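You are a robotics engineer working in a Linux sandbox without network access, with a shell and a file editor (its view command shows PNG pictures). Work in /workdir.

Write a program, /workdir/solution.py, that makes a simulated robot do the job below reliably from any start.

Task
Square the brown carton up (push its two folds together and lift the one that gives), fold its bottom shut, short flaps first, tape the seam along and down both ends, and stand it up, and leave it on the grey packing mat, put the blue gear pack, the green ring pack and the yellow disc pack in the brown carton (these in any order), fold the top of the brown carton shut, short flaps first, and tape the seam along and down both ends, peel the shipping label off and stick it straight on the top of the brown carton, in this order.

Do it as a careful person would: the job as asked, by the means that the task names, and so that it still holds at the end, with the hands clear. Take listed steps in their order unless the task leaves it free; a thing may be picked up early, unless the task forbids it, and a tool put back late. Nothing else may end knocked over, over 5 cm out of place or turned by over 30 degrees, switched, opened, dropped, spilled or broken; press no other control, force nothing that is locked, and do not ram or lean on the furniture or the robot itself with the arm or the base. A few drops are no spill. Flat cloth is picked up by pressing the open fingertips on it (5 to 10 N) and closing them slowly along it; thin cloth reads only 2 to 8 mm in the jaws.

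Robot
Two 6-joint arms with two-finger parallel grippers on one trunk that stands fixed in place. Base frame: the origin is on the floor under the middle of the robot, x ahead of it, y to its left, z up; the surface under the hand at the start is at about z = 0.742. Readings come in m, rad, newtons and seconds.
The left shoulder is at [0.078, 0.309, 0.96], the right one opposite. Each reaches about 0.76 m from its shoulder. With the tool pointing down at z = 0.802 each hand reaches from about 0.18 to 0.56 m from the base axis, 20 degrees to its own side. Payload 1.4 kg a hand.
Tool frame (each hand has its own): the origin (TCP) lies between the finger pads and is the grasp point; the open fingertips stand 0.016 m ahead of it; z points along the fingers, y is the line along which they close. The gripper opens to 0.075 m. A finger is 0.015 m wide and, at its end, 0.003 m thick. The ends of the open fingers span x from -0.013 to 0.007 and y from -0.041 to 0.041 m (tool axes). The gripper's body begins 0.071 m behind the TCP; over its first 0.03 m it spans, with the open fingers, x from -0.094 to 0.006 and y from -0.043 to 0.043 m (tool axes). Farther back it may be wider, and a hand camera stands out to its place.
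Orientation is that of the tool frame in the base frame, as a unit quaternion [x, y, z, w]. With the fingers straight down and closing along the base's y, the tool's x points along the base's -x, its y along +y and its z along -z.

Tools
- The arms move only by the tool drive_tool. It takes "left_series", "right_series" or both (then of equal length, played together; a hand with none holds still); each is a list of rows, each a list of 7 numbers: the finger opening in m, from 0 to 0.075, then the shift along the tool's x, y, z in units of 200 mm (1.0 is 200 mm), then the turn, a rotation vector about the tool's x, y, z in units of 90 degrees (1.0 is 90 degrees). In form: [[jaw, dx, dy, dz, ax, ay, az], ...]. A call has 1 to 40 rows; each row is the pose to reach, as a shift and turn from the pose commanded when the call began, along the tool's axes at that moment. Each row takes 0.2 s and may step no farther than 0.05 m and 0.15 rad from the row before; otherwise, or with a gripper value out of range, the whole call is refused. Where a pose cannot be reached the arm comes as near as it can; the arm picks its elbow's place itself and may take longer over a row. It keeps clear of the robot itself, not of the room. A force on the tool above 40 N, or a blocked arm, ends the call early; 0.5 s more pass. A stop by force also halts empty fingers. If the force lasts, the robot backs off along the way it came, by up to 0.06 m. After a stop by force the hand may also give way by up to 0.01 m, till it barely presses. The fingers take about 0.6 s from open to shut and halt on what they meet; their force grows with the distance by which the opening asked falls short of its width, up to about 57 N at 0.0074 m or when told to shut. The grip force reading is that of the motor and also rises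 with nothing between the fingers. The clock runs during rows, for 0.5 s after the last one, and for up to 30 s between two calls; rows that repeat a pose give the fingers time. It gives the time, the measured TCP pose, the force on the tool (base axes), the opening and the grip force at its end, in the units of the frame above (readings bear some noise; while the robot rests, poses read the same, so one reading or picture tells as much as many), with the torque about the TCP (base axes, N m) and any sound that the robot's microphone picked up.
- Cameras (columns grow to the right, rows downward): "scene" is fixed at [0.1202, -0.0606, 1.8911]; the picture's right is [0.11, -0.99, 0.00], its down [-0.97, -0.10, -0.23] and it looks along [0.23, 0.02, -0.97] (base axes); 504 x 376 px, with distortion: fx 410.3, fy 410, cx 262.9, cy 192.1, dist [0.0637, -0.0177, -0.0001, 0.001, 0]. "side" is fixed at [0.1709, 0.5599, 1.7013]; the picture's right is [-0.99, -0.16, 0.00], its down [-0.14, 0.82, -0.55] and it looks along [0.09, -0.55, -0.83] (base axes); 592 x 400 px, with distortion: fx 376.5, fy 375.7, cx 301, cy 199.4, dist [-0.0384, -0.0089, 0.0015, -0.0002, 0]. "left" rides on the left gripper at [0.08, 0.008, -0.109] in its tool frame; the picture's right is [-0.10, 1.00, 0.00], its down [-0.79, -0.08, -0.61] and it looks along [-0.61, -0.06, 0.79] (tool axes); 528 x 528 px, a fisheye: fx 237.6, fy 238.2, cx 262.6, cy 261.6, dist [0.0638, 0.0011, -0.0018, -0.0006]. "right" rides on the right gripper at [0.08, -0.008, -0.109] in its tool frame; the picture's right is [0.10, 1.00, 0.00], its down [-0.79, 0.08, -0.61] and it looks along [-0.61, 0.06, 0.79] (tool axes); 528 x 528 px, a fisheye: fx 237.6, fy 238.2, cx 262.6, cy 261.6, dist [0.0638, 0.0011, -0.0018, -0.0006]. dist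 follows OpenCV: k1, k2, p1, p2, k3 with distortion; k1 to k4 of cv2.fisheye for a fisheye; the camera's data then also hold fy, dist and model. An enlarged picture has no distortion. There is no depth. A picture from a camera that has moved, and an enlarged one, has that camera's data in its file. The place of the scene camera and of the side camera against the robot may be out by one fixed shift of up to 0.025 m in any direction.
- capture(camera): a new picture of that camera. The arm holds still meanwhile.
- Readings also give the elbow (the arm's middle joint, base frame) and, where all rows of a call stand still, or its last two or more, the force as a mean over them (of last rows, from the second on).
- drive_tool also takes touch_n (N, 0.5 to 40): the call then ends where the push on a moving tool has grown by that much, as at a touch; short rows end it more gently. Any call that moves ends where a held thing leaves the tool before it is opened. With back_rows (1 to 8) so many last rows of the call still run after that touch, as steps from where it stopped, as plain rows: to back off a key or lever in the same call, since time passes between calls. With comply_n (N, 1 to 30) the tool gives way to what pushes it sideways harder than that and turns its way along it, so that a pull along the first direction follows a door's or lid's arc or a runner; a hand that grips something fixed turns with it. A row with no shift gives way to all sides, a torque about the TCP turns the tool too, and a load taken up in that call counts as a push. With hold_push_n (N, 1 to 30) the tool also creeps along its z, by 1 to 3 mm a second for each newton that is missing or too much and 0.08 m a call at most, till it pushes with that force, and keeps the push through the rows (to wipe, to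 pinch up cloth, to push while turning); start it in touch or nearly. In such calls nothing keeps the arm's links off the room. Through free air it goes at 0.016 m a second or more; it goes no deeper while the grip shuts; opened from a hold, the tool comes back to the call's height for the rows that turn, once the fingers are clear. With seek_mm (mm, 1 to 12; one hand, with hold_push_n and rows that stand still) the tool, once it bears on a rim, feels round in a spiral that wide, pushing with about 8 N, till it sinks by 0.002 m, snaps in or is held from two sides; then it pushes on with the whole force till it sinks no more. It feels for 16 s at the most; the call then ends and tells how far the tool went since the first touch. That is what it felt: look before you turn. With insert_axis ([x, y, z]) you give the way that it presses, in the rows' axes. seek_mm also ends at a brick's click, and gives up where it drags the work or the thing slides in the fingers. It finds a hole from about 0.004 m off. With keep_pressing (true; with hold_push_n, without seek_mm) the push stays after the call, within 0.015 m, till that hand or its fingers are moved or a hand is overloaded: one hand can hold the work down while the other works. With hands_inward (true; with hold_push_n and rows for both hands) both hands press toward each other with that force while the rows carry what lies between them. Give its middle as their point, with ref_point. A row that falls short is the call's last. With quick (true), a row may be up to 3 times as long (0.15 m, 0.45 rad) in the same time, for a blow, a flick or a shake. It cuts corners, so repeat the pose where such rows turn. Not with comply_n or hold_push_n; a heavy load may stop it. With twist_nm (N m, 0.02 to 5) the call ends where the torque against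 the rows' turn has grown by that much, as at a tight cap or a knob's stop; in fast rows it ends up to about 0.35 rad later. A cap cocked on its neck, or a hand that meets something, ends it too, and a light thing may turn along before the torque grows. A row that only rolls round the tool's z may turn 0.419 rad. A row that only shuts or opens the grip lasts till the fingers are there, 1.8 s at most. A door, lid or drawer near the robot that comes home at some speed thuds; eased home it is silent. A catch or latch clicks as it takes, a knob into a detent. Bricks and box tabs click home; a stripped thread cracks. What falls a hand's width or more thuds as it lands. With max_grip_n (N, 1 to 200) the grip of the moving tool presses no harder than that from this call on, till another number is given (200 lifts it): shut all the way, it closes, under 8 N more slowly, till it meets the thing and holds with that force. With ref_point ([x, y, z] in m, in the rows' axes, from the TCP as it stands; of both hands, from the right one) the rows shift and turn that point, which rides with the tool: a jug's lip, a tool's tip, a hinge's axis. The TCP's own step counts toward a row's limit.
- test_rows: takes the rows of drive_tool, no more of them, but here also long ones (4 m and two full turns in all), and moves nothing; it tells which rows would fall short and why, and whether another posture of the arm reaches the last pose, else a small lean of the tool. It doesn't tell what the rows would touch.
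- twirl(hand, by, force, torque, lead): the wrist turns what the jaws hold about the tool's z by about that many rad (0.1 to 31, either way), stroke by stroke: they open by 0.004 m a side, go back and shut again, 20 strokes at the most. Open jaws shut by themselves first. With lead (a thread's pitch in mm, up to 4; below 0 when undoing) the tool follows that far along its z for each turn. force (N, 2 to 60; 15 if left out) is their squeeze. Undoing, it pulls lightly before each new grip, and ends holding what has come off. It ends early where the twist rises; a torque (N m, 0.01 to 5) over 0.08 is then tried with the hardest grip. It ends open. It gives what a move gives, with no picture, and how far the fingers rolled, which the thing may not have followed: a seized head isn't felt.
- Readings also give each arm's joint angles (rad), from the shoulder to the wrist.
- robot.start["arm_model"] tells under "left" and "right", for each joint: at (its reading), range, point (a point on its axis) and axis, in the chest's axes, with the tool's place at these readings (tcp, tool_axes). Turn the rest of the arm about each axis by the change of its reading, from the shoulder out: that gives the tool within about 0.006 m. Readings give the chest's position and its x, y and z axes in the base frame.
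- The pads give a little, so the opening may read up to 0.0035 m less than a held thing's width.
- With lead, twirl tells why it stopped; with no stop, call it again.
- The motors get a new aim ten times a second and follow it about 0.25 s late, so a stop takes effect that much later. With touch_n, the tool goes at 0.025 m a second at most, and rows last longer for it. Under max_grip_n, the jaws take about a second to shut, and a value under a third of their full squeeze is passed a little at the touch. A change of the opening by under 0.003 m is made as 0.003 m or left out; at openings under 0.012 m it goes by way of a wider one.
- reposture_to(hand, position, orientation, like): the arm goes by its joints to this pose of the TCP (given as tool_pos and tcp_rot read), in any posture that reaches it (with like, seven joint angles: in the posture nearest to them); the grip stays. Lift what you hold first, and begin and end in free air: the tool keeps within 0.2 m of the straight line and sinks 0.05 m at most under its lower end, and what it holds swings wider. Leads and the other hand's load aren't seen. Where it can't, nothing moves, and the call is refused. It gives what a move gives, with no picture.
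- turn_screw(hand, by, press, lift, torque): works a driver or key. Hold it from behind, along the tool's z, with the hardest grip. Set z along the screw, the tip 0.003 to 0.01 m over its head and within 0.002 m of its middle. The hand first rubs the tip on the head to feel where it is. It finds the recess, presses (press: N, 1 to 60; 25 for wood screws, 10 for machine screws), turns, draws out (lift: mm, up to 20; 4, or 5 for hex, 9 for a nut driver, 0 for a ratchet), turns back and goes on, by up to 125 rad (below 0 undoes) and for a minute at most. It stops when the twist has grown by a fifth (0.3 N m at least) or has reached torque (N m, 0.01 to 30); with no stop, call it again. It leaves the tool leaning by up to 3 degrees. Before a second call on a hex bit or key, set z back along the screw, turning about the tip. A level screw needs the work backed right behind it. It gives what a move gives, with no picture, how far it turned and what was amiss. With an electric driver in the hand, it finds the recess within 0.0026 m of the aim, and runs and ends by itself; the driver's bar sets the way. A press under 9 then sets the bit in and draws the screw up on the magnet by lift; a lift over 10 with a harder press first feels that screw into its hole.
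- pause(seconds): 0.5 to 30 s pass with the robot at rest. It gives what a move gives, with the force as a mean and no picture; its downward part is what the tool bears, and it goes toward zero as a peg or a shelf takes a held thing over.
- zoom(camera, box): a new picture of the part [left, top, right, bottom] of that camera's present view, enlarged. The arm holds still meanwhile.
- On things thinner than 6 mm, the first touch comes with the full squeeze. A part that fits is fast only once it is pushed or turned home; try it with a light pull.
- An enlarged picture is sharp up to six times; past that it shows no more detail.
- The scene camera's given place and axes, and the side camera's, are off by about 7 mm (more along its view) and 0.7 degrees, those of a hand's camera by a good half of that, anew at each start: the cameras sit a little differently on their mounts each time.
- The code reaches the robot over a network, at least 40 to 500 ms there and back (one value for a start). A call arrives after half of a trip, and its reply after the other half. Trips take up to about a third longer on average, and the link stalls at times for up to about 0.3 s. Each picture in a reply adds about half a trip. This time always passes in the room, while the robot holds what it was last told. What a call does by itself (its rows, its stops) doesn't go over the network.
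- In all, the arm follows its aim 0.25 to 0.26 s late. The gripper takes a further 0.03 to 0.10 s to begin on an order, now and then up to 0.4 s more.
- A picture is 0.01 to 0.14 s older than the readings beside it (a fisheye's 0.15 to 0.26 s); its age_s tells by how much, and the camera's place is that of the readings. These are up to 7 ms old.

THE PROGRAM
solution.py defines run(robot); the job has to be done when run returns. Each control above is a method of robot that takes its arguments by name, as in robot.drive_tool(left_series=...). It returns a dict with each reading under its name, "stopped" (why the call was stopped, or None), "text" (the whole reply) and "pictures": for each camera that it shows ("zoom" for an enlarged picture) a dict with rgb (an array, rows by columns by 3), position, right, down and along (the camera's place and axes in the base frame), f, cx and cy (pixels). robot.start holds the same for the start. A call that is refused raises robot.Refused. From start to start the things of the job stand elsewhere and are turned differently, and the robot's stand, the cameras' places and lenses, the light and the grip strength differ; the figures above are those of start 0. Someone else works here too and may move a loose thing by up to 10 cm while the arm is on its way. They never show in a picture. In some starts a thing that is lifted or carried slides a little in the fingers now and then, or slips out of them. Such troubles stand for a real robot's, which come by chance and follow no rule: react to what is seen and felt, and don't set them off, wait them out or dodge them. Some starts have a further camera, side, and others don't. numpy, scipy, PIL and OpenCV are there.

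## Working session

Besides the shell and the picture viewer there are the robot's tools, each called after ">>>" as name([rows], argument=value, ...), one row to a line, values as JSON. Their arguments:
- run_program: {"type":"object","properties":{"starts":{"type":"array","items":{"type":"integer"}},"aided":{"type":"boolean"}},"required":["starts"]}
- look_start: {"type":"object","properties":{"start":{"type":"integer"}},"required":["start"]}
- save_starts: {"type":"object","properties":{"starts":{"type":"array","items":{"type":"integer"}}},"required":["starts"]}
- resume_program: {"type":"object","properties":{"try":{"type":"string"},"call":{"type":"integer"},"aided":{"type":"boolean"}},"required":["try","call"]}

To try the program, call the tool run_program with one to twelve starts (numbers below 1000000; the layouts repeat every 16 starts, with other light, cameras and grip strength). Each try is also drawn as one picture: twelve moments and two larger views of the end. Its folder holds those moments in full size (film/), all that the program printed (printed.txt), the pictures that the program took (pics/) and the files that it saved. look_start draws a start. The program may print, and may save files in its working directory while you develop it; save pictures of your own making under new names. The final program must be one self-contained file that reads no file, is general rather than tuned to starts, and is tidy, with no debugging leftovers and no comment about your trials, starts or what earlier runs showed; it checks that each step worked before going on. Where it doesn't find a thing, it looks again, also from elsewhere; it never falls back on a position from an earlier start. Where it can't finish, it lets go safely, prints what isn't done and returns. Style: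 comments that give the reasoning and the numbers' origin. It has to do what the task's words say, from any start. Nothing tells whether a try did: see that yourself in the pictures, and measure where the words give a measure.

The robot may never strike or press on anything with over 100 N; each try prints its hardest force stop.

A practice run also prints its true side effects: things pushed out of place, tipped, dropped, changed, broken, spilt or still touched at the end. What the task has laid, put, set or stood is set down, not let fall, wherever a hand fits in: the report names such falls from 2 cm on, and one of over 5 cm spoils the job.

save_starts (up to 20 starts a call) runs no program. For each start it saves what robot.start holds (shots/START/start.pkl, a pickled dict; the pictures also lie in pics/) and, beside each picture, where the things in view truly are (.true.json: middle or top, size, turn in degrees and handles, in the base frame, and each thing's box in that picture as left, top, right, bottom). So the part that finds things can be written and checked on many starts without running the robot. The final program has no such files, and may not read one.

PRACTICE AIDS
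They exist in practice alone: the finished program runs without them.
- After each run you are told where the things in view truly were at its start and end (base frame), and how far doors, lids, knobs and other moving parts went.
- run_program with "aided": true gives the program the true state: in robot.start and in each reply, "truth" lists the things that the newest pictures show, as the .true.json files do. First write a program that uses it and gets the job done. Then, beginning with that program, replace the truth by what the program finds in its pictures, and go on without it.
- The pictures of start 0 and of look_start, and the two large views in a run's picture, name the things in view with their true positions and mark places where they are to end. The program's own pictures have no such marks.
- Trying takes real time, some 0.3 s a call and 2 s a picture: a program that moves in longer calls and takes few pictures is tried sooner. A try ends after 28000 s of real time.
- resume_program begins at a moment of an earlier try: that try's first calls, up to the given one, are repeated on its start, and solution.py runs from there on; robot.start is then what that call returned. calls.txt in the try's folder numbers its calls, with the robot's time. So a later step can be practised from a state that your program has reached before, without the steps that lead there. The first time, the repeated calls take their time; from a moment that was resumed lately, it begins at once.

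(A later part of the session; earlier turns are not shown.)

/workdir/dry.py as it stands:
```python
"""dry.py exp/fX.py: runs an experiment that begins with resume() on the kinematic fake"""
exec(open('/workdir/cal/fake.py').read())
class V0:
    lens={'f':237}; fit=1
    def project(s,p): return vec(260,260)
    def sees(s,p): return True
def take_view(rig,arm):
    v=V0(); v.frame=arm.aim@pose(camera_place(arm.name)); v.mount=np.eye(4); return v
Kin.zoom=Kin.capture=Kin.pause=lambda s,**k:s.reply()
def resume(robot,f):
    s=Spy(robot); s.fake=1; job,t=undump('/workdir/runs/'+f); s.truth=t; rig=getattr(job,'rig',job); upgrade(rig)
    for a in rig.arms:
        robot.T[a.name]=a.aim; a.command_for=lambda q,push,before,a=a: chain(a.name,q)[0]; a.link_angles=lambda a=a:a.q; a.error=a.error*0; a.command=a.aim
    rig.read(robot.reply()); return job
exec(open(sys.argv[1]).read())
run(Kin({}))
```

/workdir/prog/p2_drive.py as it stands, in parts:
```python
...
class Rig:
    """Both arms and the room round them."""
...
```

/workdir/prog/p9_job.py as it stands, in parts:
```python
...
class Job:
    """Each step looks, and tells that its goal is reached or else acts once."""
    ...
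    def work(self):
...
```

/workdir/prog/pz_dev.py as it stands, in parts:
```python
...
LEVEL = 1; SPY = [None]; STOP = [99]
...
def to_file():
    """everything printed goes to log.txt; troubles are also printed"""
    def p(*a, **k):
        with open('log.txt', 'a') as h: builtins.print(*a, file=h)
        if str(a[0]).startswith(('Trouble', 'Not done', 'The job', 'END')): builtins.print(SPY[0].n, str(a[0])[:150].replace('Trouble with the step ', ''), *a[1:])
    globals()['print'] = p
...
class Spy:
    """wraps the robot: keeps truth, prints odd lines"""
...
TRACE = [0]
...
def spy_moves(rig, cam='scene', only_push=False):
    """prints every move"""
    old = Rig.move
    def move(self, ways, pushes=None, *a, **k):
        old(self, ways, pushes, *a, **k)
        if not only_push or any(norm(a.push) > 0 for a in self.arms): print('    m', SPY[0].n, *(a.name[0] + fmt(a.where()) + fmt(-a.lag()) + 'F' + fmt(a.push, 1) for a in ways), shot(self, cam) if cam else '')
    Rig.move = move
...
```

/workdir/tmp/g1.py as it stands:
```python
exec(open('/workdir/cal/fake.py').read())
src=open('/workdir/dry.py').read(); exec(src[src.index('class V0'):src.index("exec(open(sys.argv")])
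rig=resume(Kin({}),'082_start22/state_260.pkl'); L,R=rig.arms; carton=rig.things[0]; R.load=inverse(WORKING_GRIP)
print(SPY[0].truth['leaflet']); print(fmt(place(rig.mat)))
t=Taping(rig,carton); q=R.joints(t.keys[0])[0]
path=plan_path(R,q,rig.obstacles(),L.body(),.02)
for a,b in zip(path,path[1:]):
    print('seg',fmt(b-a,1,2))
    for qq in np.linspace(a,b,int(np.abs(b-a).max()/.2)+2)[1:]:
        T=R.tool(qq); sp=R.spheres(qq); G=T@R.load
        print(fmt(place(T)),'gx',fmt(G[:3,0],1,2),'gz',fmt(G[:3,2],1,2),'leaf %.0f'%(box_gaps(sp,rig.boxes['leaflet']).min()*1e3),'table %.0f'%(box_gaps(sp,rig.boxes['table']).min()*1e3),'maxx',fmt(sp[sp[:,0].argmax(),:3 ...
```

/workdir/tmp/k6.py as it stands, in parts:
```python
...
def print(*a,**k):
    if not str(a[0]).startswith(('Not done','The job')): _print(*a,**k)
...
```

```bash
cd /workdir; ls; wc -l prog/*; cat exp/g1.py; cat mk2.sh; cat tmp/all.sh
```

```text
__pycache__
cal
dry.py
exp
lastm.sh
lib.py
lib2.py
log.txt
mk.sh
mk2.sh
mont.py
pics
prog
prog_bak_096
prog_bak_101
prog_bak_102
prog_bak_103
rect.py
runs
short.sh
shots
solution.py
src
start0
tmp
   142 prog/p0_geometry.py
   311 prog/p1_arm.py
   206 prog/p2_drive.py
   377 prog/p3_vision.py
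   464 prog/p4_things.py
   246 prog/p5_carton.py
   224 prog/p6_flaps.py
   244 prog/p7_tape.py
   256 prog/p8_fill.py
   302 prog/p9_job.py
   154 prog/pz_dev.py
  2926 total

def spied(name, cam='scene'):
    """logs every move made inside the function of that name"""
    owner, key = (globals(), name) if '.' not in name else (None, name.split('.')[1])
    f = globals()[name] if owner else getattr(globals()[name.split('.')[0]], key)
    def g(*a, **k):
        global LEVEL
        old, lv = Rig.move, LEVEL; print('  >', name); spy_moves(None, cam); LEVEL = 3
        try: return f(*a, **k)
        finally: Rig.move = old; LEVEL = lv
    if owner: owner[key] = g
    else: setattr(globals()[name.split('.')[0]], key, g)
def run(robot):
    global LEVEL; LEVEL=1; TRACE[:]=[4,'b']; to_file(); STOP[0]=12
    spied('roll_over')
    spy = Spy(robot)
    if abs(spy.truth['grey packing mat']['top'][0]-.435)<.01: SPOIL[0]=.01
    try: Job(spy).work()
    except Exception:
        import traceback; print('END', traceback.format_exc()[-600:])
    print('END real %.0f cpu %.0f'%(_time.time()-SPY[0].t0,_time.process_time()))
#!/bin/bash
# mk2.sh [exp file]: builds solution.py from prog/ (with the dev part and the experiment if one is given)
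cd /workdir
if [ -z "$1" ]; then cat prog/p[0-9]_*.py | grep -v '#dev$' > solution.py; else cat prog/p[0-9]_*.py prog/pz_dev.py "$@" > solution.py; fi
python3 -m py_compile solution.py; date
#!/bin/bash
cd /workdir; (timeout 570 python3 tmp/k6.py $1 $2 $3 0 1 2 3 4 5 6 7 > tmp/o1 2>&1 &  timeout 570 python3 tmp/k6.py $1 $2 $3 8 9 10 11 12 13 14 15 > tmp/o2 2>&1; wait); cat tmp/o1 tmp/o2 | cut -c1-260
```

```bash
cd /workdir; cat prog/p9_job.py; cat prog/pz_dev.py
```

```text
# ---------------------------------------------------------------------------------------------------------
# The job
# ---------------------------------------------------------------------------------------------------------
# A fit or a search that finds nothing to work with fails with one of the latter two.
TROUBLES = Mishap, ValueError, IndexError


def back_off(rig):
    """After a mishap: ends both hands' pushes at once, takes note of a load that has slipped out, and draws clear."""
    for arm in rig.arms:
        if not arm.in_step:
            rig.regain_step(arm)
    with contextlib.suppress(Mishap):
        rig.move({arm: arm.pose for arm in rig.arms}, dict.fromkeys(rig.arms, 0 * Z), least=2, rest=3)
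    for arm in rig.arms:
        if arm.held and arm.gap < 0.01:
            thing, arm.held, fell = arm.held, None, arm.pose @ arm.load
            thing.pose, thing.share = flat_pose(*place(fell)[:2], heading(fell[:3, 0]), thing.rest_z), 0
            rig.things.append(thing)
        with contextlib.suppress(Mishap):
            if not arm.held and arm.gap > 0.001:
                rig.set_jaw(arm, max(arm.gap, 0.025))
            if np.delete(arm.body(), np.s_[HAND_SPHERES:ARM_SPHERES], 0)[:, 2].min() < 1:
                away = hovering(arm.aim @ pose(-0.02 * Z * (not arm.held)), 0.02)
                way = [T for T in (away, hovering(away, 0.04)) if arm.joints(T)[1] > 0.05]
                # Where the hand can't go straight up, the shoulder alone lifts it.
                rig.move({arm: way or arm.tool(arm.joints(arm.aim)[0] + (0, -0.12, 0, 0, 0, 0))}, step=0.012)
    for arm in rig.arms:
        if not arm.held:
            with contextlib.suppress(Mishap):
                rig.park(arm)


class Job:
    """Each step looks, and tells that its goal is reached or else acts once."""

    def __init__(self, robot):
        self.rig = Rig(robot)
        self.carton, self.gun, self.feeder = Carton(), new_gun(), new_feeder()
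        self.packs = [new_pack(colour) for colour in ("green", "blue", "yellow")]
        self.packed = {}        # the poses of the packs that are in the carton, in the frame of its foot
        self.views, self.gun_home, self.gun_stand = [], None, None
        self.doubt = None       # about the carton, since it was last seen
        self.fussy = False      # about the carton's place: so it is after a mishap, till the carton has been moved
        self.count = 0          # of the steps that are done
        self.tries = 0          # of an act that the present step doesn't repeat without end

    def steps(self):
        """What is to be done, how, and in how many rounds at most."""
        def closing(end):
            return [(f"fold the {flap} {end} flap", functools.partial(self.fold, flap), 9)
                    for flap in ("left", "right", "back", "front")] + [(f"tape the {end}", self.tape, 16)]

        return [("find the things", self.survey, 6), ("make room", self.make_room, 8),
                ("slide the flat carton into reach", self.slide, 9), ("square the carton up", self.square, 8),
                ("stand it on its top", self.stand, 5), *closing("bottom"),
                ("lay the gun aside", self.lay_gun_aside, 6), ("stand the carton up", self.turn_over, 9),
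                *((f"put the {pack.name} in", functools.partial(self.stow, pack), 16) for pack in self.packs),
                *closing("top"), ("put the gun back", self.return_gun, 8), ("stick the label on", self.label, 5),
                ("leave the carton on the mat", self.leave, 2)]

    def look(self):
        if self.doubt is not None:
            see_carton(self.rig, self.carton, **self.doubt)
        self.doubt = None
        for pack, at in self.packed.items():
            pack.pose = self.carton.foot @ at

    def goal(self, posture):
        """Where the carton is to be: on the mat, where both hands reach it and the leaflet and the gun leave room.
        Bottom up it may stand partly beside the mat."""
        x, y, _ = place(self.rig.mat)
        if posture == "flat":
            foot = flat_pose(np.clip(0.49, x - 0.06, x + 0.05), np.clip(-0.12, y + 0.06, y + 0.09), -96, MAT_Z)
            return foot @ pose(X * WIDTH / 2)
        if posture == "bottom up":
            return flat_pose(max(0.44, x - 0.14), min(-0.165, y + 0.14), -85.5, MAT_Z)
        return flat_pose(np.clip(0.44, x - 0.075, x + 0.075), np.clip(-0.165, y - 0.09, y + 0.09), -85.5, MAT_Z)

    def off(self, goal, shift, yaw):
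        return (np.abs(place(goal) - place(self.carton.foot))[:2] > shift).any() or abs(
            wrap(self.carton.yaw - heading(goal[:3, 0]))) > yaw

    def overhang(self):
        """How far the carton's walls stand out over the mat's edge."""
        return (np.abs(carry(inverse(self.rig.mat), self.carton.corners()[:32])) - MAT_HALF)[:, :2].max()

    def survey(self):
        rig, things = self.rig, [self.carton, self.gun, self.feeder, *self.packs]
        if not self.views:
            self.views = get_bearings(rig)
        missing = [thing for thing in things if thing.share < 0.42 and find_anywhere(thing, self.views, rig.mat) < 0.42]
        note('   found', *(t.name + ' %.2f' % t.share for t in things))  #dev
        if missing:
            for arm in rig.arms:
                around = carry(rig.mat, MAT_POINTS[::4] - 0.25 * MIRROR[arm.name] * Y)
                self.views.append(look_from(rig, arm, around, (0.3, 0.55), avoid=self.views))
            return False
        face_flat_right(self.carton, nearest_views(self.views, place(self.carton.pose), 6))
        report(rig, self.carton, [], (self.carton.pose, 0))  #dev
        rig.things, self.views, self.gun_home = things, [], self.gun.pose
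        del rig.boxes["unseen"]
        return True

    def see_pack(self, pack):
        first_of(lambda arm: see(self.rig, pack, [arm], 0.015, 8), self.rig.arms[::1 if pack.pose[1, 3] > 0.13 else -1])

    def make_room(self):
        """Moves a pack that the standing carton would come too near to, for its own sake or for the hand's."""
        rig, ends = self.rig, [self.goal(posture) for posture in ("bottom up", "upright")]
        space = blend(*ends, 0.5), vec(LENGTH / 2 + 0.005, WIDTH / 2 + 0.005 + norm(place(ends[0]) - place(ends[1])) / 2, 0.18)
        for pack in self.packs:
            gap = box_gaps(carry_spheres(pack.pose, pack.spheres), space).min()
            rig.boxes["carton's space"] = space
            hindered = gap < 0.025 or gap < 0.06 and upright_grips(rig, pack, alike(pack, np.arange(4) / 4)).max() < 0.5
            spots = free_spots(rig, pack) if hindered else None
            del rig.boxes["carton's space"]
            if hindered:
                self.see_pack(pack)
                return bring_pack(rig, pack, spots)
        return True

    def slide(self):
        self.look()
        if not self.off(self.goal("flat"), (0.015, 0.035), 7):
            return True
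        self.doubt = dict(shift=0.02, yaw=8, shear=0.5)
        slide_flat(self.rig, self.carton, self.goal("flat"))

    def square(self):
        self.look()
        shear = self.carton.angle("shear")
        if shear > 75:
            return True
        if shear < 15 and self.fussy and not self.slide():
            return False
        self.doubt = dict(shear=10, others=[copy.copy(self.carton)])
        square_up(self.rig, self.carton)

    def stand(self):
        self.look()
        if self.carton.standing:
            return True
        self.doubt = dict(shift=0.015, others=[copy.copy(self.carton)])
        stand_up(self.rig, self.carton, self.goal("bottom up"))

    def in_place(self):
        """Draws the carton back by a long flap if the work has shifted it, unless tape holds that flap down."""
        self.look()
        carton, upright = self.carton, self.carton.form[5] > 45
        goal = self.goal("upright" if upright else "bottom up")
        astray = self.off(goal, *((0.01, 3) if self.fussy else (0.025, 8))) or upright and self.overhang() > 0.015
        if astray and carton.angle("front") < 60:
            self.doubt, self.fussy = dict(shift=0.015), False
            drag_carton(self.rig, carton, goal, sum(pack.mass for pack in self.packed))
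        return self.doubt is None

    def fold(self, flap):
        self.look()
        # The packs keep a short flap from going down as far as in the empty carton.
        if self.carton.angle(flap) > (36 if flap in ("front", "back") else 72 if self.packed else 85):
            return True
        if self.in_place():
            self.doubt = dict(shift=0.015, yaw=6, scan=[flap])
            if flap in ("front", "back"):
                fold_long_flap(self.rig, self.carton, flap)
            elif flap == "left" and not self.packed and abs(self.carton.angle("shear") - 90) > 2.5 and not self.tries:
                self.tries = 1
                true_up(self.rig, self.carton)
            else:
                self.tries = 0
                fold_short_flap(self.rig, self.carton, flap, not self.packed)

    def tape(self):
        rig, gun = self.rig, self.gun
        self.look()
        if self.tries and (tape_lies(rig, self.carton) or self.tries == 3 and self.carton.angle("front") > 75):
            return True
        for flap in ("back", "front"):      # the fingers that hold the flaps shut have to land outside their edges
            if self.carton.angle(flap) < 33:
                return self.fold(flap)
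        if not self.in_place():
            return False
        rig.park(rig.left)
        see(rig, gun, [rig.right], 0.015, 8)
        if not can_take_gun(rig, gun):
            return move_gun(rig, gun, self.gun_home, False)
        self.gun_stand = gun.pose if self.gun_stand is None else self.gun_stand
        pick_up(rig, rig.right, gun, gun.pose @ WORKING_GRIP, HANDLE_OPENING, HANDLE_WIDTH)
        rig.right.source = self.gun_stand, HANDLE_OPENING
        taping = Taping(rig, self.carton, not self.packed)
        self.doubt = dict(shift=0.015, yaw=6, scan=["front", "back"])
        taping.begin()
        taping.finish()
        self.tries += 1
        taping.part()

    def lay_gun_aside(self):
        """The gun has been put back by now. If it slipped on the way, it may lie where the carton is to swing."""
        rig, gun = self.rig, self.gun
        if gun.share == 0:
            see(rig, gun, [rig.right], 0.015, 8)
        if box_gaps(carry_spheres(gun.pose, gun.spheres), (self.carton.foot, vec(0.17, 0.2, 0.2))).min() > 0:
            return True
        move_gun(rig, gun, self.gun_home, False)

    def return_gun(self):
        see(self.rig, self.gun, [self.rig.right], 0.015, 8)
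        miss = twist_between(self.gun.pose, self.gun_home)
        if norm(miss[:2]) < 0.02 and abs(miss[5]) < math.radians(12):
            return True
        move_gun(self.rig, self.gun, self.gun_home, True)

    def turn_over(self):
        self.look()
        carton = self.carton
        if carton.standing and carton.form[5] > 45:
            return True
        self.doubt = dict(shift=0.015, yaw=6, others=carton.tumbled())
        if carton.pose[0, 2] < -0.6:        # its open end faces the robot
            stand_up(self.rig, carton, self.goal("upright"))
        else:
            roll_over(self.rig, carton, self.goal("bottom up"))

    def stow(self, pack):
        rig, carton, (first, second, _) = self.rig, self.carton, self.packs
        if not self.in_place():
            return False
        if pack.share == 0 and inside(carton, pack) is not None:    # it has slipped out over the carton
            look_inside(rig, carton, pack)
            if pack.share < 0.3:
                self.see_pack(pack)
        at = inside(carton, pack)
        if at is not None:
            self.packed[pack] = inverse(carton.foot) @ pack.pose
            if pack is not first or abs(at[1]) > WIDTH / 2 - pack.halves[0, 1] - 0.007:
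                return True
            del self.packed[pack]
            push_aside(rig, carton, pack, np.sign(at[1]))
        else:
            self.see_pack(pack)
            likes = alike(pack, np.arange(4) / 4)
            free = upright_grips(rig, pack, likes)
            if free.max() < 0.4:
                return bring_pack(rig, pack, free_spots(rig, pack))
            rig.park(rig.left)
            take_pack(rig, rig.right, pack, likes[free.argmax()], pack_grip(pack))
            across = 0.008 if pack is first else -0.008 * np.sign(inside(carton, first)[1])
            lower_pack(rig, carton, across, FLOOR + 2 * second.halves[0, 2] * (pack not in (first, second)))
        look_inside(rig, carton, pack)

    def label(self):
        rig = self.rig
        self.look()
        if label_shows(rig, self.carton):
            return True
        see(rig, self.feeder, [rig.left])
        labelling = first_of(lambda arm: Labelling(rig, arm, self.feeder, self.carton), rig.arms)
        labelling.peel()
        mark(self, 'peeled')  #dev
        self.doubt = {}
        labelling.stick()
        labelling.smooth()

    def leave(self):
        self.look()
        return self.overhang() < 0.04

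    def empty_hands(self):
        for arm in self.rig.arms:
            if arm.held:
                put_back(self.rig, arm)

    def achieve(self, what, step, rounds):
        for _ in range(rounds):
            try:
                self.empty_hands()
                if step():
                    return True
            except TROUBLES as trouble:
                print(f"Trouble with the step '{what}': {trouble}.")
                if not isinstance(trouble, Mishap): print('END', __import__('traceback').format_exc()[-500:])  #dev
                self.fussy = True
                back_off(self.rig)
        return False

    def work(self):
        steps = self.steps()
        while self.count < len(steps) and self.achieve(*steps[self.count]):
            self.count, self.tries, self.fussy = self.count + 1, 0, False
            mark(self, steps[self.count - 1][0])  #dev
            if self.count == STOP[0]: return  #dev
        undone = [what for what, _, _ in steps[self.count:]]
        if not self.achieve("draw the hands clear", lambda: [self.rig.park(arm) for arm in self.rig.arms], 3):
            undone.append("draw the hands clear")
        print("Not done: " + "; ".join(undone) if undone else "The job is done.")


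def run(robot):
    Job(robot).work()


# ---- development only
import sys, pickle, glob, os, time as _time
np.set_printoptions(precision=4, suppress=True, linewidth=200)
LEVEL = 1; SPY = [None]; STOP = [99]
import builtins
def to_file():
    """everything printed goes to log.txt; troubles are also printed"""
    def p(*a, **k):
        with open('log.txt', 'a') as h: builtins.print(*a, file=h)
        if str(a[0]).startswith(('Trouble', 'Not done', 'The job', 'END')): builtins.print(SPY[0].n, str(a[0])[:150].replace('Trouble with the step ', ''), *a[1:])
    globals()['print'] = p
def note(*a, level=1):
    if level <= LEVEL: print(*a)
class Spy:
    """wraps the robot: keeps truth, prints odd lines"""
    def __init__(s, robot, n=0):
        s.r = robot; s.fake = 0; s.truth = {}; s.start = robot.start; s.Refused = robot.Refused; s.n = n; s.last = robot.start; s.note(robot.start); s.t0 = _time.time(); SPY[0] = s
    def note(s, r):
        for t in r.get('truth') or []: s.truth[t['name']] = t
        if 'time' in r: s.last = r
    def __getattr__(s, k):
        f = getattr(s.r, k)
        def g(**kw):
            s.n += 1; r = f(**kw); s.note(r)
            extra = [l[:150] for l in r['text'].split('\n') if l and not l.startswith(('time', 'left_', 'right_', 'chest', 'left joints', 'right joints', 'stops so far', 'heard: rip'))]
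            if extra and k == 'drive_tool': print('   >>', s.n, extra)
            return r
        return g
def pack_view(v): return dict(lens=v.lens, frame=v.frame, white=v.white, shown=np.packbits(v.shown), fit=v.fit)
def unpack_view(d):
    v = View(d['lens'], d['frame']); v.white = d['white']; v.shown = np.unpackbits(d['shown'])[:v.shown.size].reshape(v.shown.shape); v.fit = d['fit']; return v
def fmt(v, k=1e3, n=0): return '[' + ' '.join('%.*f' % (n, x * k) for x in np.ravel(v)) + ']'
class _P(pickle.Pickler):
    def persistent_id(s, o):
        if isinstance(o, Spy): return ('spy',)
        if isinstance(o, type) and globals().get(o.__name__) is o and o.__name__ in ('Rig', 'Arm', 'Thing', 'Carton', 'Job', 'View'): return ('cls', o.__name__)
class _U(pickle.Unpickler):
    def persistent_load(s, p): return SPY[0] if p[0] == 'spy' else globals()[p[1]]
def dump(o, f):
    with open(f, 'wb') as h: _P(h).dump(o)
def undump(f):
    with open(f, 'rb') as h: return _U(h).load()
def mark(job, name):
    s = SPY[0]; note('== %s at call %d, t %.0f, real %.0f' % (name, s.n, s.last['time'], _time.time() - s.t0)); sys.stdout.flush()
    if not getattr(s, 'fake', 0): dump((job, s.truth), 'state_%d.pkl' % s.n)
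def resume(robot, f):
    s = Spy(robot, int(f.split('_')[-1][:-4])); job, t = undump('/workdir/runs/' + f); s.truth = {**t, **s.truth}; upgrade(job); return job
def to_model(rig): return rig.mat @ pose(-vec(*SPY[0].truth['grey packing mat']['top']))
def angles():
    T = SPY[0].truth; return ' '.join(''.join(w[0] for w in k.split()[2:]) + '=%.0f' % t['now'] for k, t in sorted(T.items(), key=lambda kt: kt[0].split()[::-1]) if k.startswith('brown carton') and 'now' in t)
def peek(rig, what, cam='scene'):
    if LEVEL < 2 or getattr(SPY[0], 'fake', 0): return
    rig.read(rig.robot.capture(camera=cam)); t = SPY[0].truth.get('brown carton')
    if t: print('   peek', what, t['centre'], t['yaw'], t['tilt'], angles())
def report(rig, thing, views, before):
    s = SPY[0]
    if getattr(s, 'fake', 0): return
    dump(dict(views=[pack_view(v) for v in views], thing=thing, before=before, truth=s.truth, mat=rig.mat), 'look_%d.pkl' % s.n)
    note('  saw', s.n, thing.name, '%.2f' % thing.share, fmt(place(thing.pose)), 'yaw %.1f' % heading(thing.pose[:3, 0]), fmt(thing.form, 1), 'moved', fmt(place(thing.pose) - place(before[0])), fmt(np.degrees(twist_between(before[0], thing.pose)[3:]), 1, 1))
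    t = s.truth.get('brown carton')
    if t and thing.name == 'carton':
        F = thing.pose @ thing.layout(thing.form); p = carry(to_model(rig), vec(*t['centre'])); d = place(F[[0, 2]]) - p; k = norm(d).argmin()
        note('      err', fmt(d[k], n=1), '%.1f' % wrap(thing.yaw - heading(rig.mat[:3, 0]) - t['yaw'], 180), angles())
def true_pose(rig, name, k='centre'):
    t = SPY[0].truth[name]; return to_model(rig) @ pose(vec(*t[k]), turn(Z, t['yaw']))
def watch(rig, *arms, level=2):
    """pictures that don't teach the model, and how each arm stands against its aim"""
    if LEVEL < level or SPY[0].fake: return
    for a in arms: rig.read(rig.robot.capture(camera=a.name))
    print('   watch', SPY[0].n, *(a.name[0] + fmt(a.where() - carry(a.aim, a.point)) + fmt(a.force, 1) for a in arms), angles())
FREE = []
def explain(rig, arm, what, way, free, values, checks, scene):
    FREE.append((free, arm.name[0] + '.' + what))
    if not (LEVEL >= 3 or LEVEL >= 1 and free < 0.3): return
    o = []
    for T, (k, special) in zip(way, checks.items()):
        s = {**scene, **special}; f = rig.freedom(arm, T[None], **s)[0]; q, room = arm.joints(T); sp = arm.spheres(q, s.get('gap')); but = s.get('but', ())
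        if f > free + .1 or f > .9: continue
        d = {n: box_gaps(sp, b) for n, b in rig.boxes.items() if n not in but and n != 'table'}
        d.update({t.name.split()[0] + str(j): box_gaps(sp, b) for t in rig.things if t.name not in but for j, b in enumerate(t.boxes())})
        behind = (carry(T, TIP) - sp[:, :3]) @ T[:3, 2]; behind[HAND_SPHERES:] = 1
        d.update({'T%d' % j: np.where(behind < s.get('tip', .02), 1, box_gaps(sp, b)) for j, b in enumerate([*s.get('touched', ()), rig.boxes['table']])})
        am = np.clip(.2 * behind, .005, .02); n = min(d, key=lambda n: (d[n] / am).min()); i = (d[n] / am).argmin()
        other = s.get('beside'); ap = sphere_gap(sp, rig.other(arm).body() if other is None else other)
        m = np.r_[q - arm.error[:6] - JOINT_LOW, JOINT_HIGH - q + arm.error[:6]]; j = 'reach' if m.min() > room + 1e-6 else 'j%d%s' % (m.argmin() % 6 + 1, '-+'[m.argmin() // 6])
        o.append('%d:%s' % (k, j if abs(room / .2 - f) < 1e-6 else 'arm%.0f#%d' % (ap * 1e3, np.argmin([sphere_gap(x[None], rig.other(arm).body() if other is None else other) for x in sp])) if abs((ap - .01) / .03 - f) < 1e-6 else '%s#%d=%.0f' % (n, i, d[n][i] * 1e3)))
    print('   plan %s %s %.2f' % (arm.name[0], what, free), '[' + ' '.join('%.0f' % (v * 1e3 if abs(v) < .3 else v) for v in values) + ']', *o)
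def zoom(rig, arm, p, size):
    if SPY[0].fake: return
    v = take_view(rig, arm); px = v.project(p); d = norm(p - place(v.frame)); h = min(max(v.lens['f'] * size / d / 2, 30), 200); px = np.clip(px, h, 527 - h)
    rig.robot.zoom(camera=arm.name, box=[int(px[0] - h), int(px[1] - h), int(px[0] + h), int(px[1] + h)]); return v
TRACE = [0]
def brief(rig):
    t = SPY[0].truth.get('brown carton'); return '%s %.0f t%.0f ' % (fmt(t['centre']), t['yaw'], t['tilt']) + ' '.join(a for a in angles().split() if a[1] in TRACE[1:] or a[1] == 'w' and a[0] == 'r')
def traced(rig, arms, k):
    if not TRACE[0] or SPY[0].fake: return
    if k % TRACE[0] == 0: rig.read(rig.robot.capture(camera='scene'))
    print('    t', SPY[0].n, k, *(a.name[0] + fmt(-a.lag()) + 'F' + fmt(a.push, 1) for a in arms), brief(rig) if k % TRACE[0] == 0 else '')

def upgrade(rig):
    """states saved by earlier versions"""
    if not hasattr(rig, 'tries'): rig.tries = 0
    rig = getattr(rig, 'rig', rig)
    for a in rig.arms:
        if not hasattr(a, 'idle'): a.idle = False
        if not hasattr(a, 'held'): a.held, a.load = None, np.eye(4)
        if not hasattr(a, 'source'): a.source = None
    for t in rig.things:
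        n = new_gun() if t.name == 'gun' else new_pack(t.name.split()[0]) if 'pack' in t.name else new_feeder() if t.name == 'feeder' else Carton()
        for k in ('mass', 'spheres'): setattr(t, k, getattr(n, k))
def taped(rig, t, name, T):
    if not TRACE[0] or SPY[0].fake: return
    a = t.arm; TRACE.append(0); k = TRACE.count(0)
    if k % TRACE[0] == 0: rig.read(rig.robot.capture(camera='scene'))
    print('   ', SPY[0].n, name, fmt(carry(inverse(t.top), carry(T, a.point))[::2]), fmt((a.where() - carry(T, a.point)) @ axes(t.top)), fmt(t.lead @ axes(t.top)), 'rip' * any('rip' in l for l in rig.heard), brief(rig) if k % TRACE[0] == 0 else '')
def held(rig, t, angle, miss, lead):
    if not TRACE[0] or SPY[0].fake: return
    print('    h', SPY[0].n, '%.0f' % angle, fmt(-miss @ axes(t.top)), '%.0f' % (lead * 1e3), fmt(rig.left.push, 1), shot(rig) if angle > 50 else '')
def swung(rig, n=1):
    if not TRACE[0] or SPY[0].fake: return
    for k in range(n):
        rig.read(rig.robot.capture(camera='scene')); t = SPY[0].truth['brown carton']; print('   swing', SPY[0].n, fmt(t['centre']), t['yaw'], t['tilt'], *(a.name[0] + fmt(-a.lag()) for a in rig.arms))
def pick(robot, table):
    """resumes from the state whose time is nearest: {time: (file, function)}"""
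    f, g = table[min(table, key=lambda t: abs(t - robot.start['time']))]; job = resume(robot, f); g(job, job.rig); print('cpu %.0f real %.0f' % (_time.process_time(), _time.time() - SPY[0].t0))
def shot(rig, cam='scene'):
    if not SPY[0].fake: rig.read(rig.robot.capture(camera=cam))
    return brief(rig)
def lags(rig): return ' '.join(a.name[0] + fmt(-a.lag()) + 'F' + fmt(a.force, 1) for a in rig.arms)
def spy_moves(rig, cam='scene', only_push=False):
    """prints every move"""
    old = Rig.move
    def move(self, ways, pushes=None, *a, **k):
        old(self, ways, pushes, *a, **k)
        if not only_push or any(norm(a.push) > 0 for a in self.arms): print('    m', SPY[0].n, *(a.name[0] + fmt(a.where()) + fmt(-a.lag()) + 'F' + fmt(a.push, 1) for a in ways), shot(self, cam) if cam else '')
    Rig.move = move
def checked(rig, carton, here, views, merit):
    if SPY[0].fake: return
    dump(dict(views=[pack_view(v) for v in views], thing=carton, before=(carton.pose, carton.form), truth=SPY[0].truth, mat=rig.mat), 'check_%d.pkl' % SPY[0].n)
    note('    check', SPY[0].n, '%.2f %.2f' % (here.share, merit), fmt(place(here.pose) - place(carton.pose)))
SPOIL = [0]
def pinned(rig, carton, wall, angle):
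    if SPY[0].fake: return
    views = [take_view(rig, a) for a in rig.arms[:1 + (angle > 0)]]
    dump(dict(views=[pack_view(v) for v in views], thing=carton, wall=wall, angle=angle, truth=SPY[0].truth, mat=rig.mat), 'pin_%d.pkl' % SPY[0].n)
    print('    pin', SPY[0].n, '%.0f' % angle, fmt(carry(inverse(wall), rig.left.where()), n=1), lags(rig), brief(rig))
    if angle > 0 and SPOIL[0]:
        SPOIL[0] = 0; T = rig.right.aim; rig.move({rig.right: shifted(T, -.06 * Z + .01 * wall[:3, 0])}, {rig.right: 0 * Z}, step=.008); rig.shift(rig.right, .04 * wall[:3, 0]); raise Mishap('spoilt')
def strip_seen(rig, carton, view, contrast, way):
    if SPY[0].fake: contrast[:] = 1; return
    dump(dict(views=[pack_view(view)], thing=carton, truth=SPY[0].truth, mat=rig.mat), 'strip_%d.pkl' % SPY[0].n)
    print('   strip', SPY[0].n, fmt(contrast, 100), fmt(way, 1, 2))
```

```bash
cd /workdir; cat > exp/g1.py <<'EOF'

def spied(name, cam='scene'):
    """logs every move made inside the function of that name"""
    owner, key = (globals(), name) if '.' not in name else (None, name.split('.')[1])
    f = globals()[name] if owner else getattr(globals()[name.split('.')[0]], key)
    def g(*a, **k):
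        global LEVEL
        old, lv = Rig.move, LEVEL; print('  >', name); spy_moves(None, cam); LEVEL = 3
        try: return f(*a, **k)
        finally: Rig.move = old; LEVEL = lv
    if owner: owner[key] = g
    else: setattr(globals()[name.split('.')[0]], key, g)
class Enough(Exception): pass
def capped(troubles=6, real=3900):
    global back_off
    old, n, oldm = back_off, [0], Rig.move
    def g(rig):
        n[0] += 1
        if n[0] > troubles: raise Enough('troubles')
        old(rig)
    back_off = g
    olde = Job.empty_hands
    def e(s):
        if _time.time() - SPY[0].t0 > real: raise Enough('time')
        olde(s)
    Job.empty_hands = e
def run(robot):
    global LEVEL; LEVEL=1; TRACE[:]=[4,'b','t']; to_file(); STOP[0]=99; capped()
    spied('roll_over')
    spy = Spy(robot)
    try: Job(spy).work()
    except Enough as e: print('END', e)
    except Exception:
        import traceback; print('END', traceback.format_exc()[-600:])
    print('END real %.0f cpu %.0f'%(_time.time()-SPY[0].t0,_time.process_time()))
EOF
cp -r prog prog_bak_105; time tmp/all.sh 0 5 22
```

```text
   strip [-0.89 0.01 0.46]
   strip [0.69 -0.49 0.53]
   strip [-0.86 0.06 0.50]
   strip [0.74 -0.46 0.49]
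0 [440 -165 794] 1:[1.00] 6:[1.00 1.00 1.00 1.00] 7:[0.79 1.00] 8:[0.74] 9:[0.62] 10:[1.00 1.00 0.98] 11:[] 12:[1.00 1.00 0.90] 13:[0.88 0.46 0.46 1.00 0.28 1.00] 14:[0.38 0.38 1.00] 15:[0.60 0.59 1.00] 16:[0.98] 17:[0.78] 18:[0.61] 19:[0.72] 20:[0.83 1.00 1.0
   strip [-0.88 0.05 0.47]
   strip [0.69 -0.53 0.50]
   strip [-0.85 -0.19 0.49]
   strip [0.62 -0.37 0.70]
1 [440 -210 794] 1:[] 6:[1.00 1.00 1.00 1.00] 7:[0.79 1.00] 8:[0.84] 9:[0.72] 10:[1.00 1.00 1.00] 11:[] 12:[1.00 1.00 1.00] 13:[1.00 0.43 0.43 1.00 0.25 1.00] 14:[1.00 0.35 0.35 1.00] 15:[1.00 0.60 0.59 1.00] 16:[1.00] 17:[0.81] 18:[0.76] 19:[0.77] 20:[0.85 0.
   strip [-0.83 -0.17 0.54]
   strip [0.69 -0.49 0.53]
   strip [-0.86 0.13 0.50]
   strip [0.62 -0.24 0.75]
2 [440 -210 794] 1:[1.00] 6:[1.00 1.00 1.00 1.00] 7:[0.79 1.00] 8:[0.74] 9:[0.62] 10:[1.00 1.00 0.98] 11:[] 12:[1.00 1.00 0.99] 13:[1.00 0.43 0.43 0.93 0.25 1.00] 14:[0.35 0.35 1.00] 15:[0.60 0.60 1.00] 16:[1.00] 17:[0.78] 18:[0.66] 19:[0.76] 20:[0.85 1.00 1.0
   strip [-0.82 -0.15 0.55]
   strip [0.61 -0.50 0.61]
   strip [-0.88 -0.14 0.45]
   strip [0.76 -0.36 0.55]
3 [440 -165 794] 1:[] 6:[1.00 1.00 1.00 1.00] 7:[0.79 1.00] 8:[0.84] 9:[0.72] 10:[1.00 1.00 1.00 1.00] 11:[] 12:[1.00 1.00 1.00] 13:[0.45 0.45 1.00 0.28 1.00] 14:[1.00 0.38 0.38 1.00] 15:[1.00 0.59 0.60 1.00] 16:[0.94] 17:[0.76] 18:[0.64] 19:[0.76] 20:[0.83 1.
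   strip [-0.85 -0.18 0.49]
   strip [0.69 -0.55 0.47]
   strip [-0.85 -0.05 0.52]
   strip [0.69 -0.16 0.71]
4 [510 -165 794] 1:[1.00] 6:[1.00 1.00 1.00 1.00] 7:[0.81 0.93] 8:[0.74] 9:[0.62] 10:[1.00 1.00 1.00 1.00] 11:[] 12:[1.00 1.00 0.50] 13:[0.44 0.44 0.93 0.26 1.00] 14:[1.00 0.36 0.36 1.00] 15:[1.00 0.60 0.60 0.96] 16:[0.95] 17:[0.75] 18:[0.77] 19:[0.67] 20:[0.4
   strip [-0.87 -0.13 0.48]
   strip [0.67 -0.57 0.48]
   strip [-0.87 -0.03 0.50]
   strip [0.58 -0.52 0.63]
5 [460 -260 794] 1:[-3.65 0.95] 6:[1.00 1.00 0.92 1.00] 7:[0.81 0.95] 8:[0.80] 9:[0.68] 10:[1.00 1.00 0.85 1.00] 11:[] 12:[1.00 0.90 1.00] 13:[0.41 0.41 1.00 0.22 1.00] 14:[0.32 0.32 1.00] 15:[1.00 0.60 0.59 1.00] 16:[1.00] 17:[0.83] 18:[0.72] 19:[0.75] 20:[0.
   strip [-0.88 0.05 0.47]
   strip [0.69 -0.53 0.50]
   strip [-0.84 -0.02 0.54]
   strip [0.73 -0.13 0.67]
6 [440 -165 794] 1:[] 6:[1.00 1.00 1.00 1.00] 7:[0.79 1.00] 8:[0.84] 9:[0.72] 10:[1.00 1.00 1.00] 11:[] 12:[1.00 1.00 1.00] 13:[0.69 0.46 0.46 1.00 0.28 0.92] 14:[1.00 0.38 0.38 0.93] 15:[1.00 0.60 0.60 0.95] 16:[1.00] 17:[0.80] 18:[0.64] 19:[0.73] 20:[0.82 1.
   strip [-0.88 -0.12 0.46]
   strip [0.72 -0.37 0.59]
7 [510 -210 794] 1:[1.00] 6:[1.00 1.00 1.00 1.00] 7:[0.81 0.93] 8:[0.74] 9:[0.62] 10:[1.00 1.00 1.00 1.00] 11:[] 12:[1.00 0.82 0.67] 13s
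   strip [-0.82 -0.15 0.55]
   strip [0.61 -0.50 0.61]
   strip [-0.86 0.22 0.46]
   strip [0.71 -0.22 0.67]
8 [440 -165 794] 1:[] 6:[1.00 1.00 1.00 1.00] 7:[0.79 1.00] 8:[0.84] 9:[0.72] 10:[1.00 1.00 1.00 1.00] 11:[] 12:[1.00 1.00 1.00] 13:[0.45 0.45 1.00 0.28 1.00] 14:[1.00 0.38 0.38 1.00] 15:[1.00 0.59 0.60 1.00] 16:[0.94] 17:[0.76] 18:[0.57] 19:[0.76] 20:[0.47 1.
   strip [-0.88 0.00 0.48]
   strip [0.61 -0.50 0.61]
   strip [-0.83 -0.10 0.55]
   strip [0.71 -0.38 0.59]
9 [440 -165 794] 1:[] 6:[1.00 1.00 1.00 1.00] 7:[0.79 1.00] 8:[0.84] 9:[0.72] 10:[1.00 1.00 1.00 1.00] 11:[] 12:[1.00 1.00 1.00] 13:[1.00 0.46 0.46 1.00 0.28 1.00] 14:[1.00 0.38 0.38 1.00] 15:[0.75 0.60 0.59 1.00] 16:[1.00] 17:[0.77] 18:[0.58] 19:[0.61] 20:[0.
   strip [-0.82 -0.15 0.55]
   strip [0.52 -0.42 0.74]
   strip [-0.89 0.12 0.44]
   strip [0.74 -0.33 0.59]
10 [440 -165 794] 1:[] 6:[1.00 1.00 1.00 1.00] 7:[0.79 1.00] 8:[0.84] 9:[0.72] 10:[1.00 1.00 1.00 1.00] 11:[] 12:[1.00 1.00 1.00] 13:[1.00 0.46 0.46 1.00 0.28 1.00] 14:[1.00 0.38 0.38 1.00] 15:[1.00 0.59 0.60 0.92] 16:[1.00] 17:[0.80] 18:[0.61] 19:[0.63] 20:[0
   strip [-0.85 0.09 0.52]
   strip [0.69 -0.55 0.47]
   strip [-0.86 -0.09 0.50]
   strip [0.74 -0.46 0.49]
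11 [440 -165 794] 1:[1.00] 6:[1.00 1.00 1.00 1.00] 7:[0.79 0.99] 8:[0.65] 9:[0.73] 10:[1.00 1.00 1.00 1.00] 11:[] 12:[1.00 0.97 1.00] 13:[0.46 0.46 0.97 0.28 0.91] 14:[0.38 0.38 1.00] 15:[1.00 0.60 0.58 1.00] 16:[0.93] 17:[0.78] 18:[0.60] 19:[0.87] 20:[0.82 1.
   strip [-0.85 -0.18 0.49]
   strip [0.69 -0.55 0.47]
   strip [-0.89 -0.06 0.45]
   strip [0.78 -0.42 0.47]
12 [440 -165 794] 1:[1.00] 6:[1.00 1.00 1.00 1.00] 7:[0.79 1.00] 8:[0.74] 9:[0.62] 10:[1.00 1.00 1.00 1.00] 11:[] 12:[1.00 0.94 0.99] 13:[0.46 0.46 1.00 0.28 1.00] 14:[0.57 0.38 0.38 1.00] 15:[1.00 0.60 0.60 1.00] 16:[1.00] 17:[0.78] 18:[0.60] 19:[0.71] 20:[0.
   strip [-0.82 -0.15 0.55]
   strip [0.61 -0.50 0.61]
   strip [-0.86 0.11 0.50]
   strip [0.74 -0.30 0.61]
13 [440 -165 794] 1:[] 6:[1.00 1.00 1.00 1.00] 7:[0.79 1.00] 8:[0.84] 9:[0.72] 10:[1.00 1.00 1.00 1.00] 11:[] 12:[1.00 1.00 1.00] 13:[1.00 0.46 0.46 1.00 0.29 1.00] 14:[0.38 0.38 1.00] 15:[1.00 0.60 0.60 1.00] 16:[0.99] 17:[0.85] 18:[0.55] 19:[0.80] 20:[0.82 1
   strip [-0.83 -0.17 0.54]
   strip [0.69 -0.49 0.53]
   strip [-0.84 -0.08 0.54]
   strip [0.63 -0.37 0.69]
14 [440 -210 794] 1:[1.00] 6:[1.00 1.00 1.00 1.00] 7:[0.79 1.00] 8:[0.74] 9:[0.62] 10:[1.00 1.00 0.98] 11:[] 12:[1.00 1.00 0.99] 13:[0.44 0.43 1.00 0.25 1.00] 14:[1.00 0.35 0.35 0.94] 15:[0.60 0.60 0.92] 16:[0.97] 17:[0.82] 18:[0.91] 19:[0.79] 20:[0.85 0.99 1.
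   strip [-0.88 0.05 0.47]
   strip [0.69 -0.53 0.50]
   strip [-0.80 -0.07 0.59]
   strip [0.63 -0.23 0.74]
15 [440 -165 794] 1:[] 6:[1.00 1.00 1.00 1.00] 7:[0.79 1.00] 8:[0.84] 9:[0.72] 10:[1.00 1.00 1.00] 11:[] 12:[1.00 1.00 1.00] 13:[1.00 0.46 0.46 1.00 0.29 1.00] 14:[0.38 0.38 1.00] 15:[0.60 0.60 0.99] 16:[0.91] 17:[0.76] 18:[0.65] 19:[0.60] 20:[0.83 1.00 1.00] 
real	3m28.159s
user	6m39.738s
sys	0m3.812s
```

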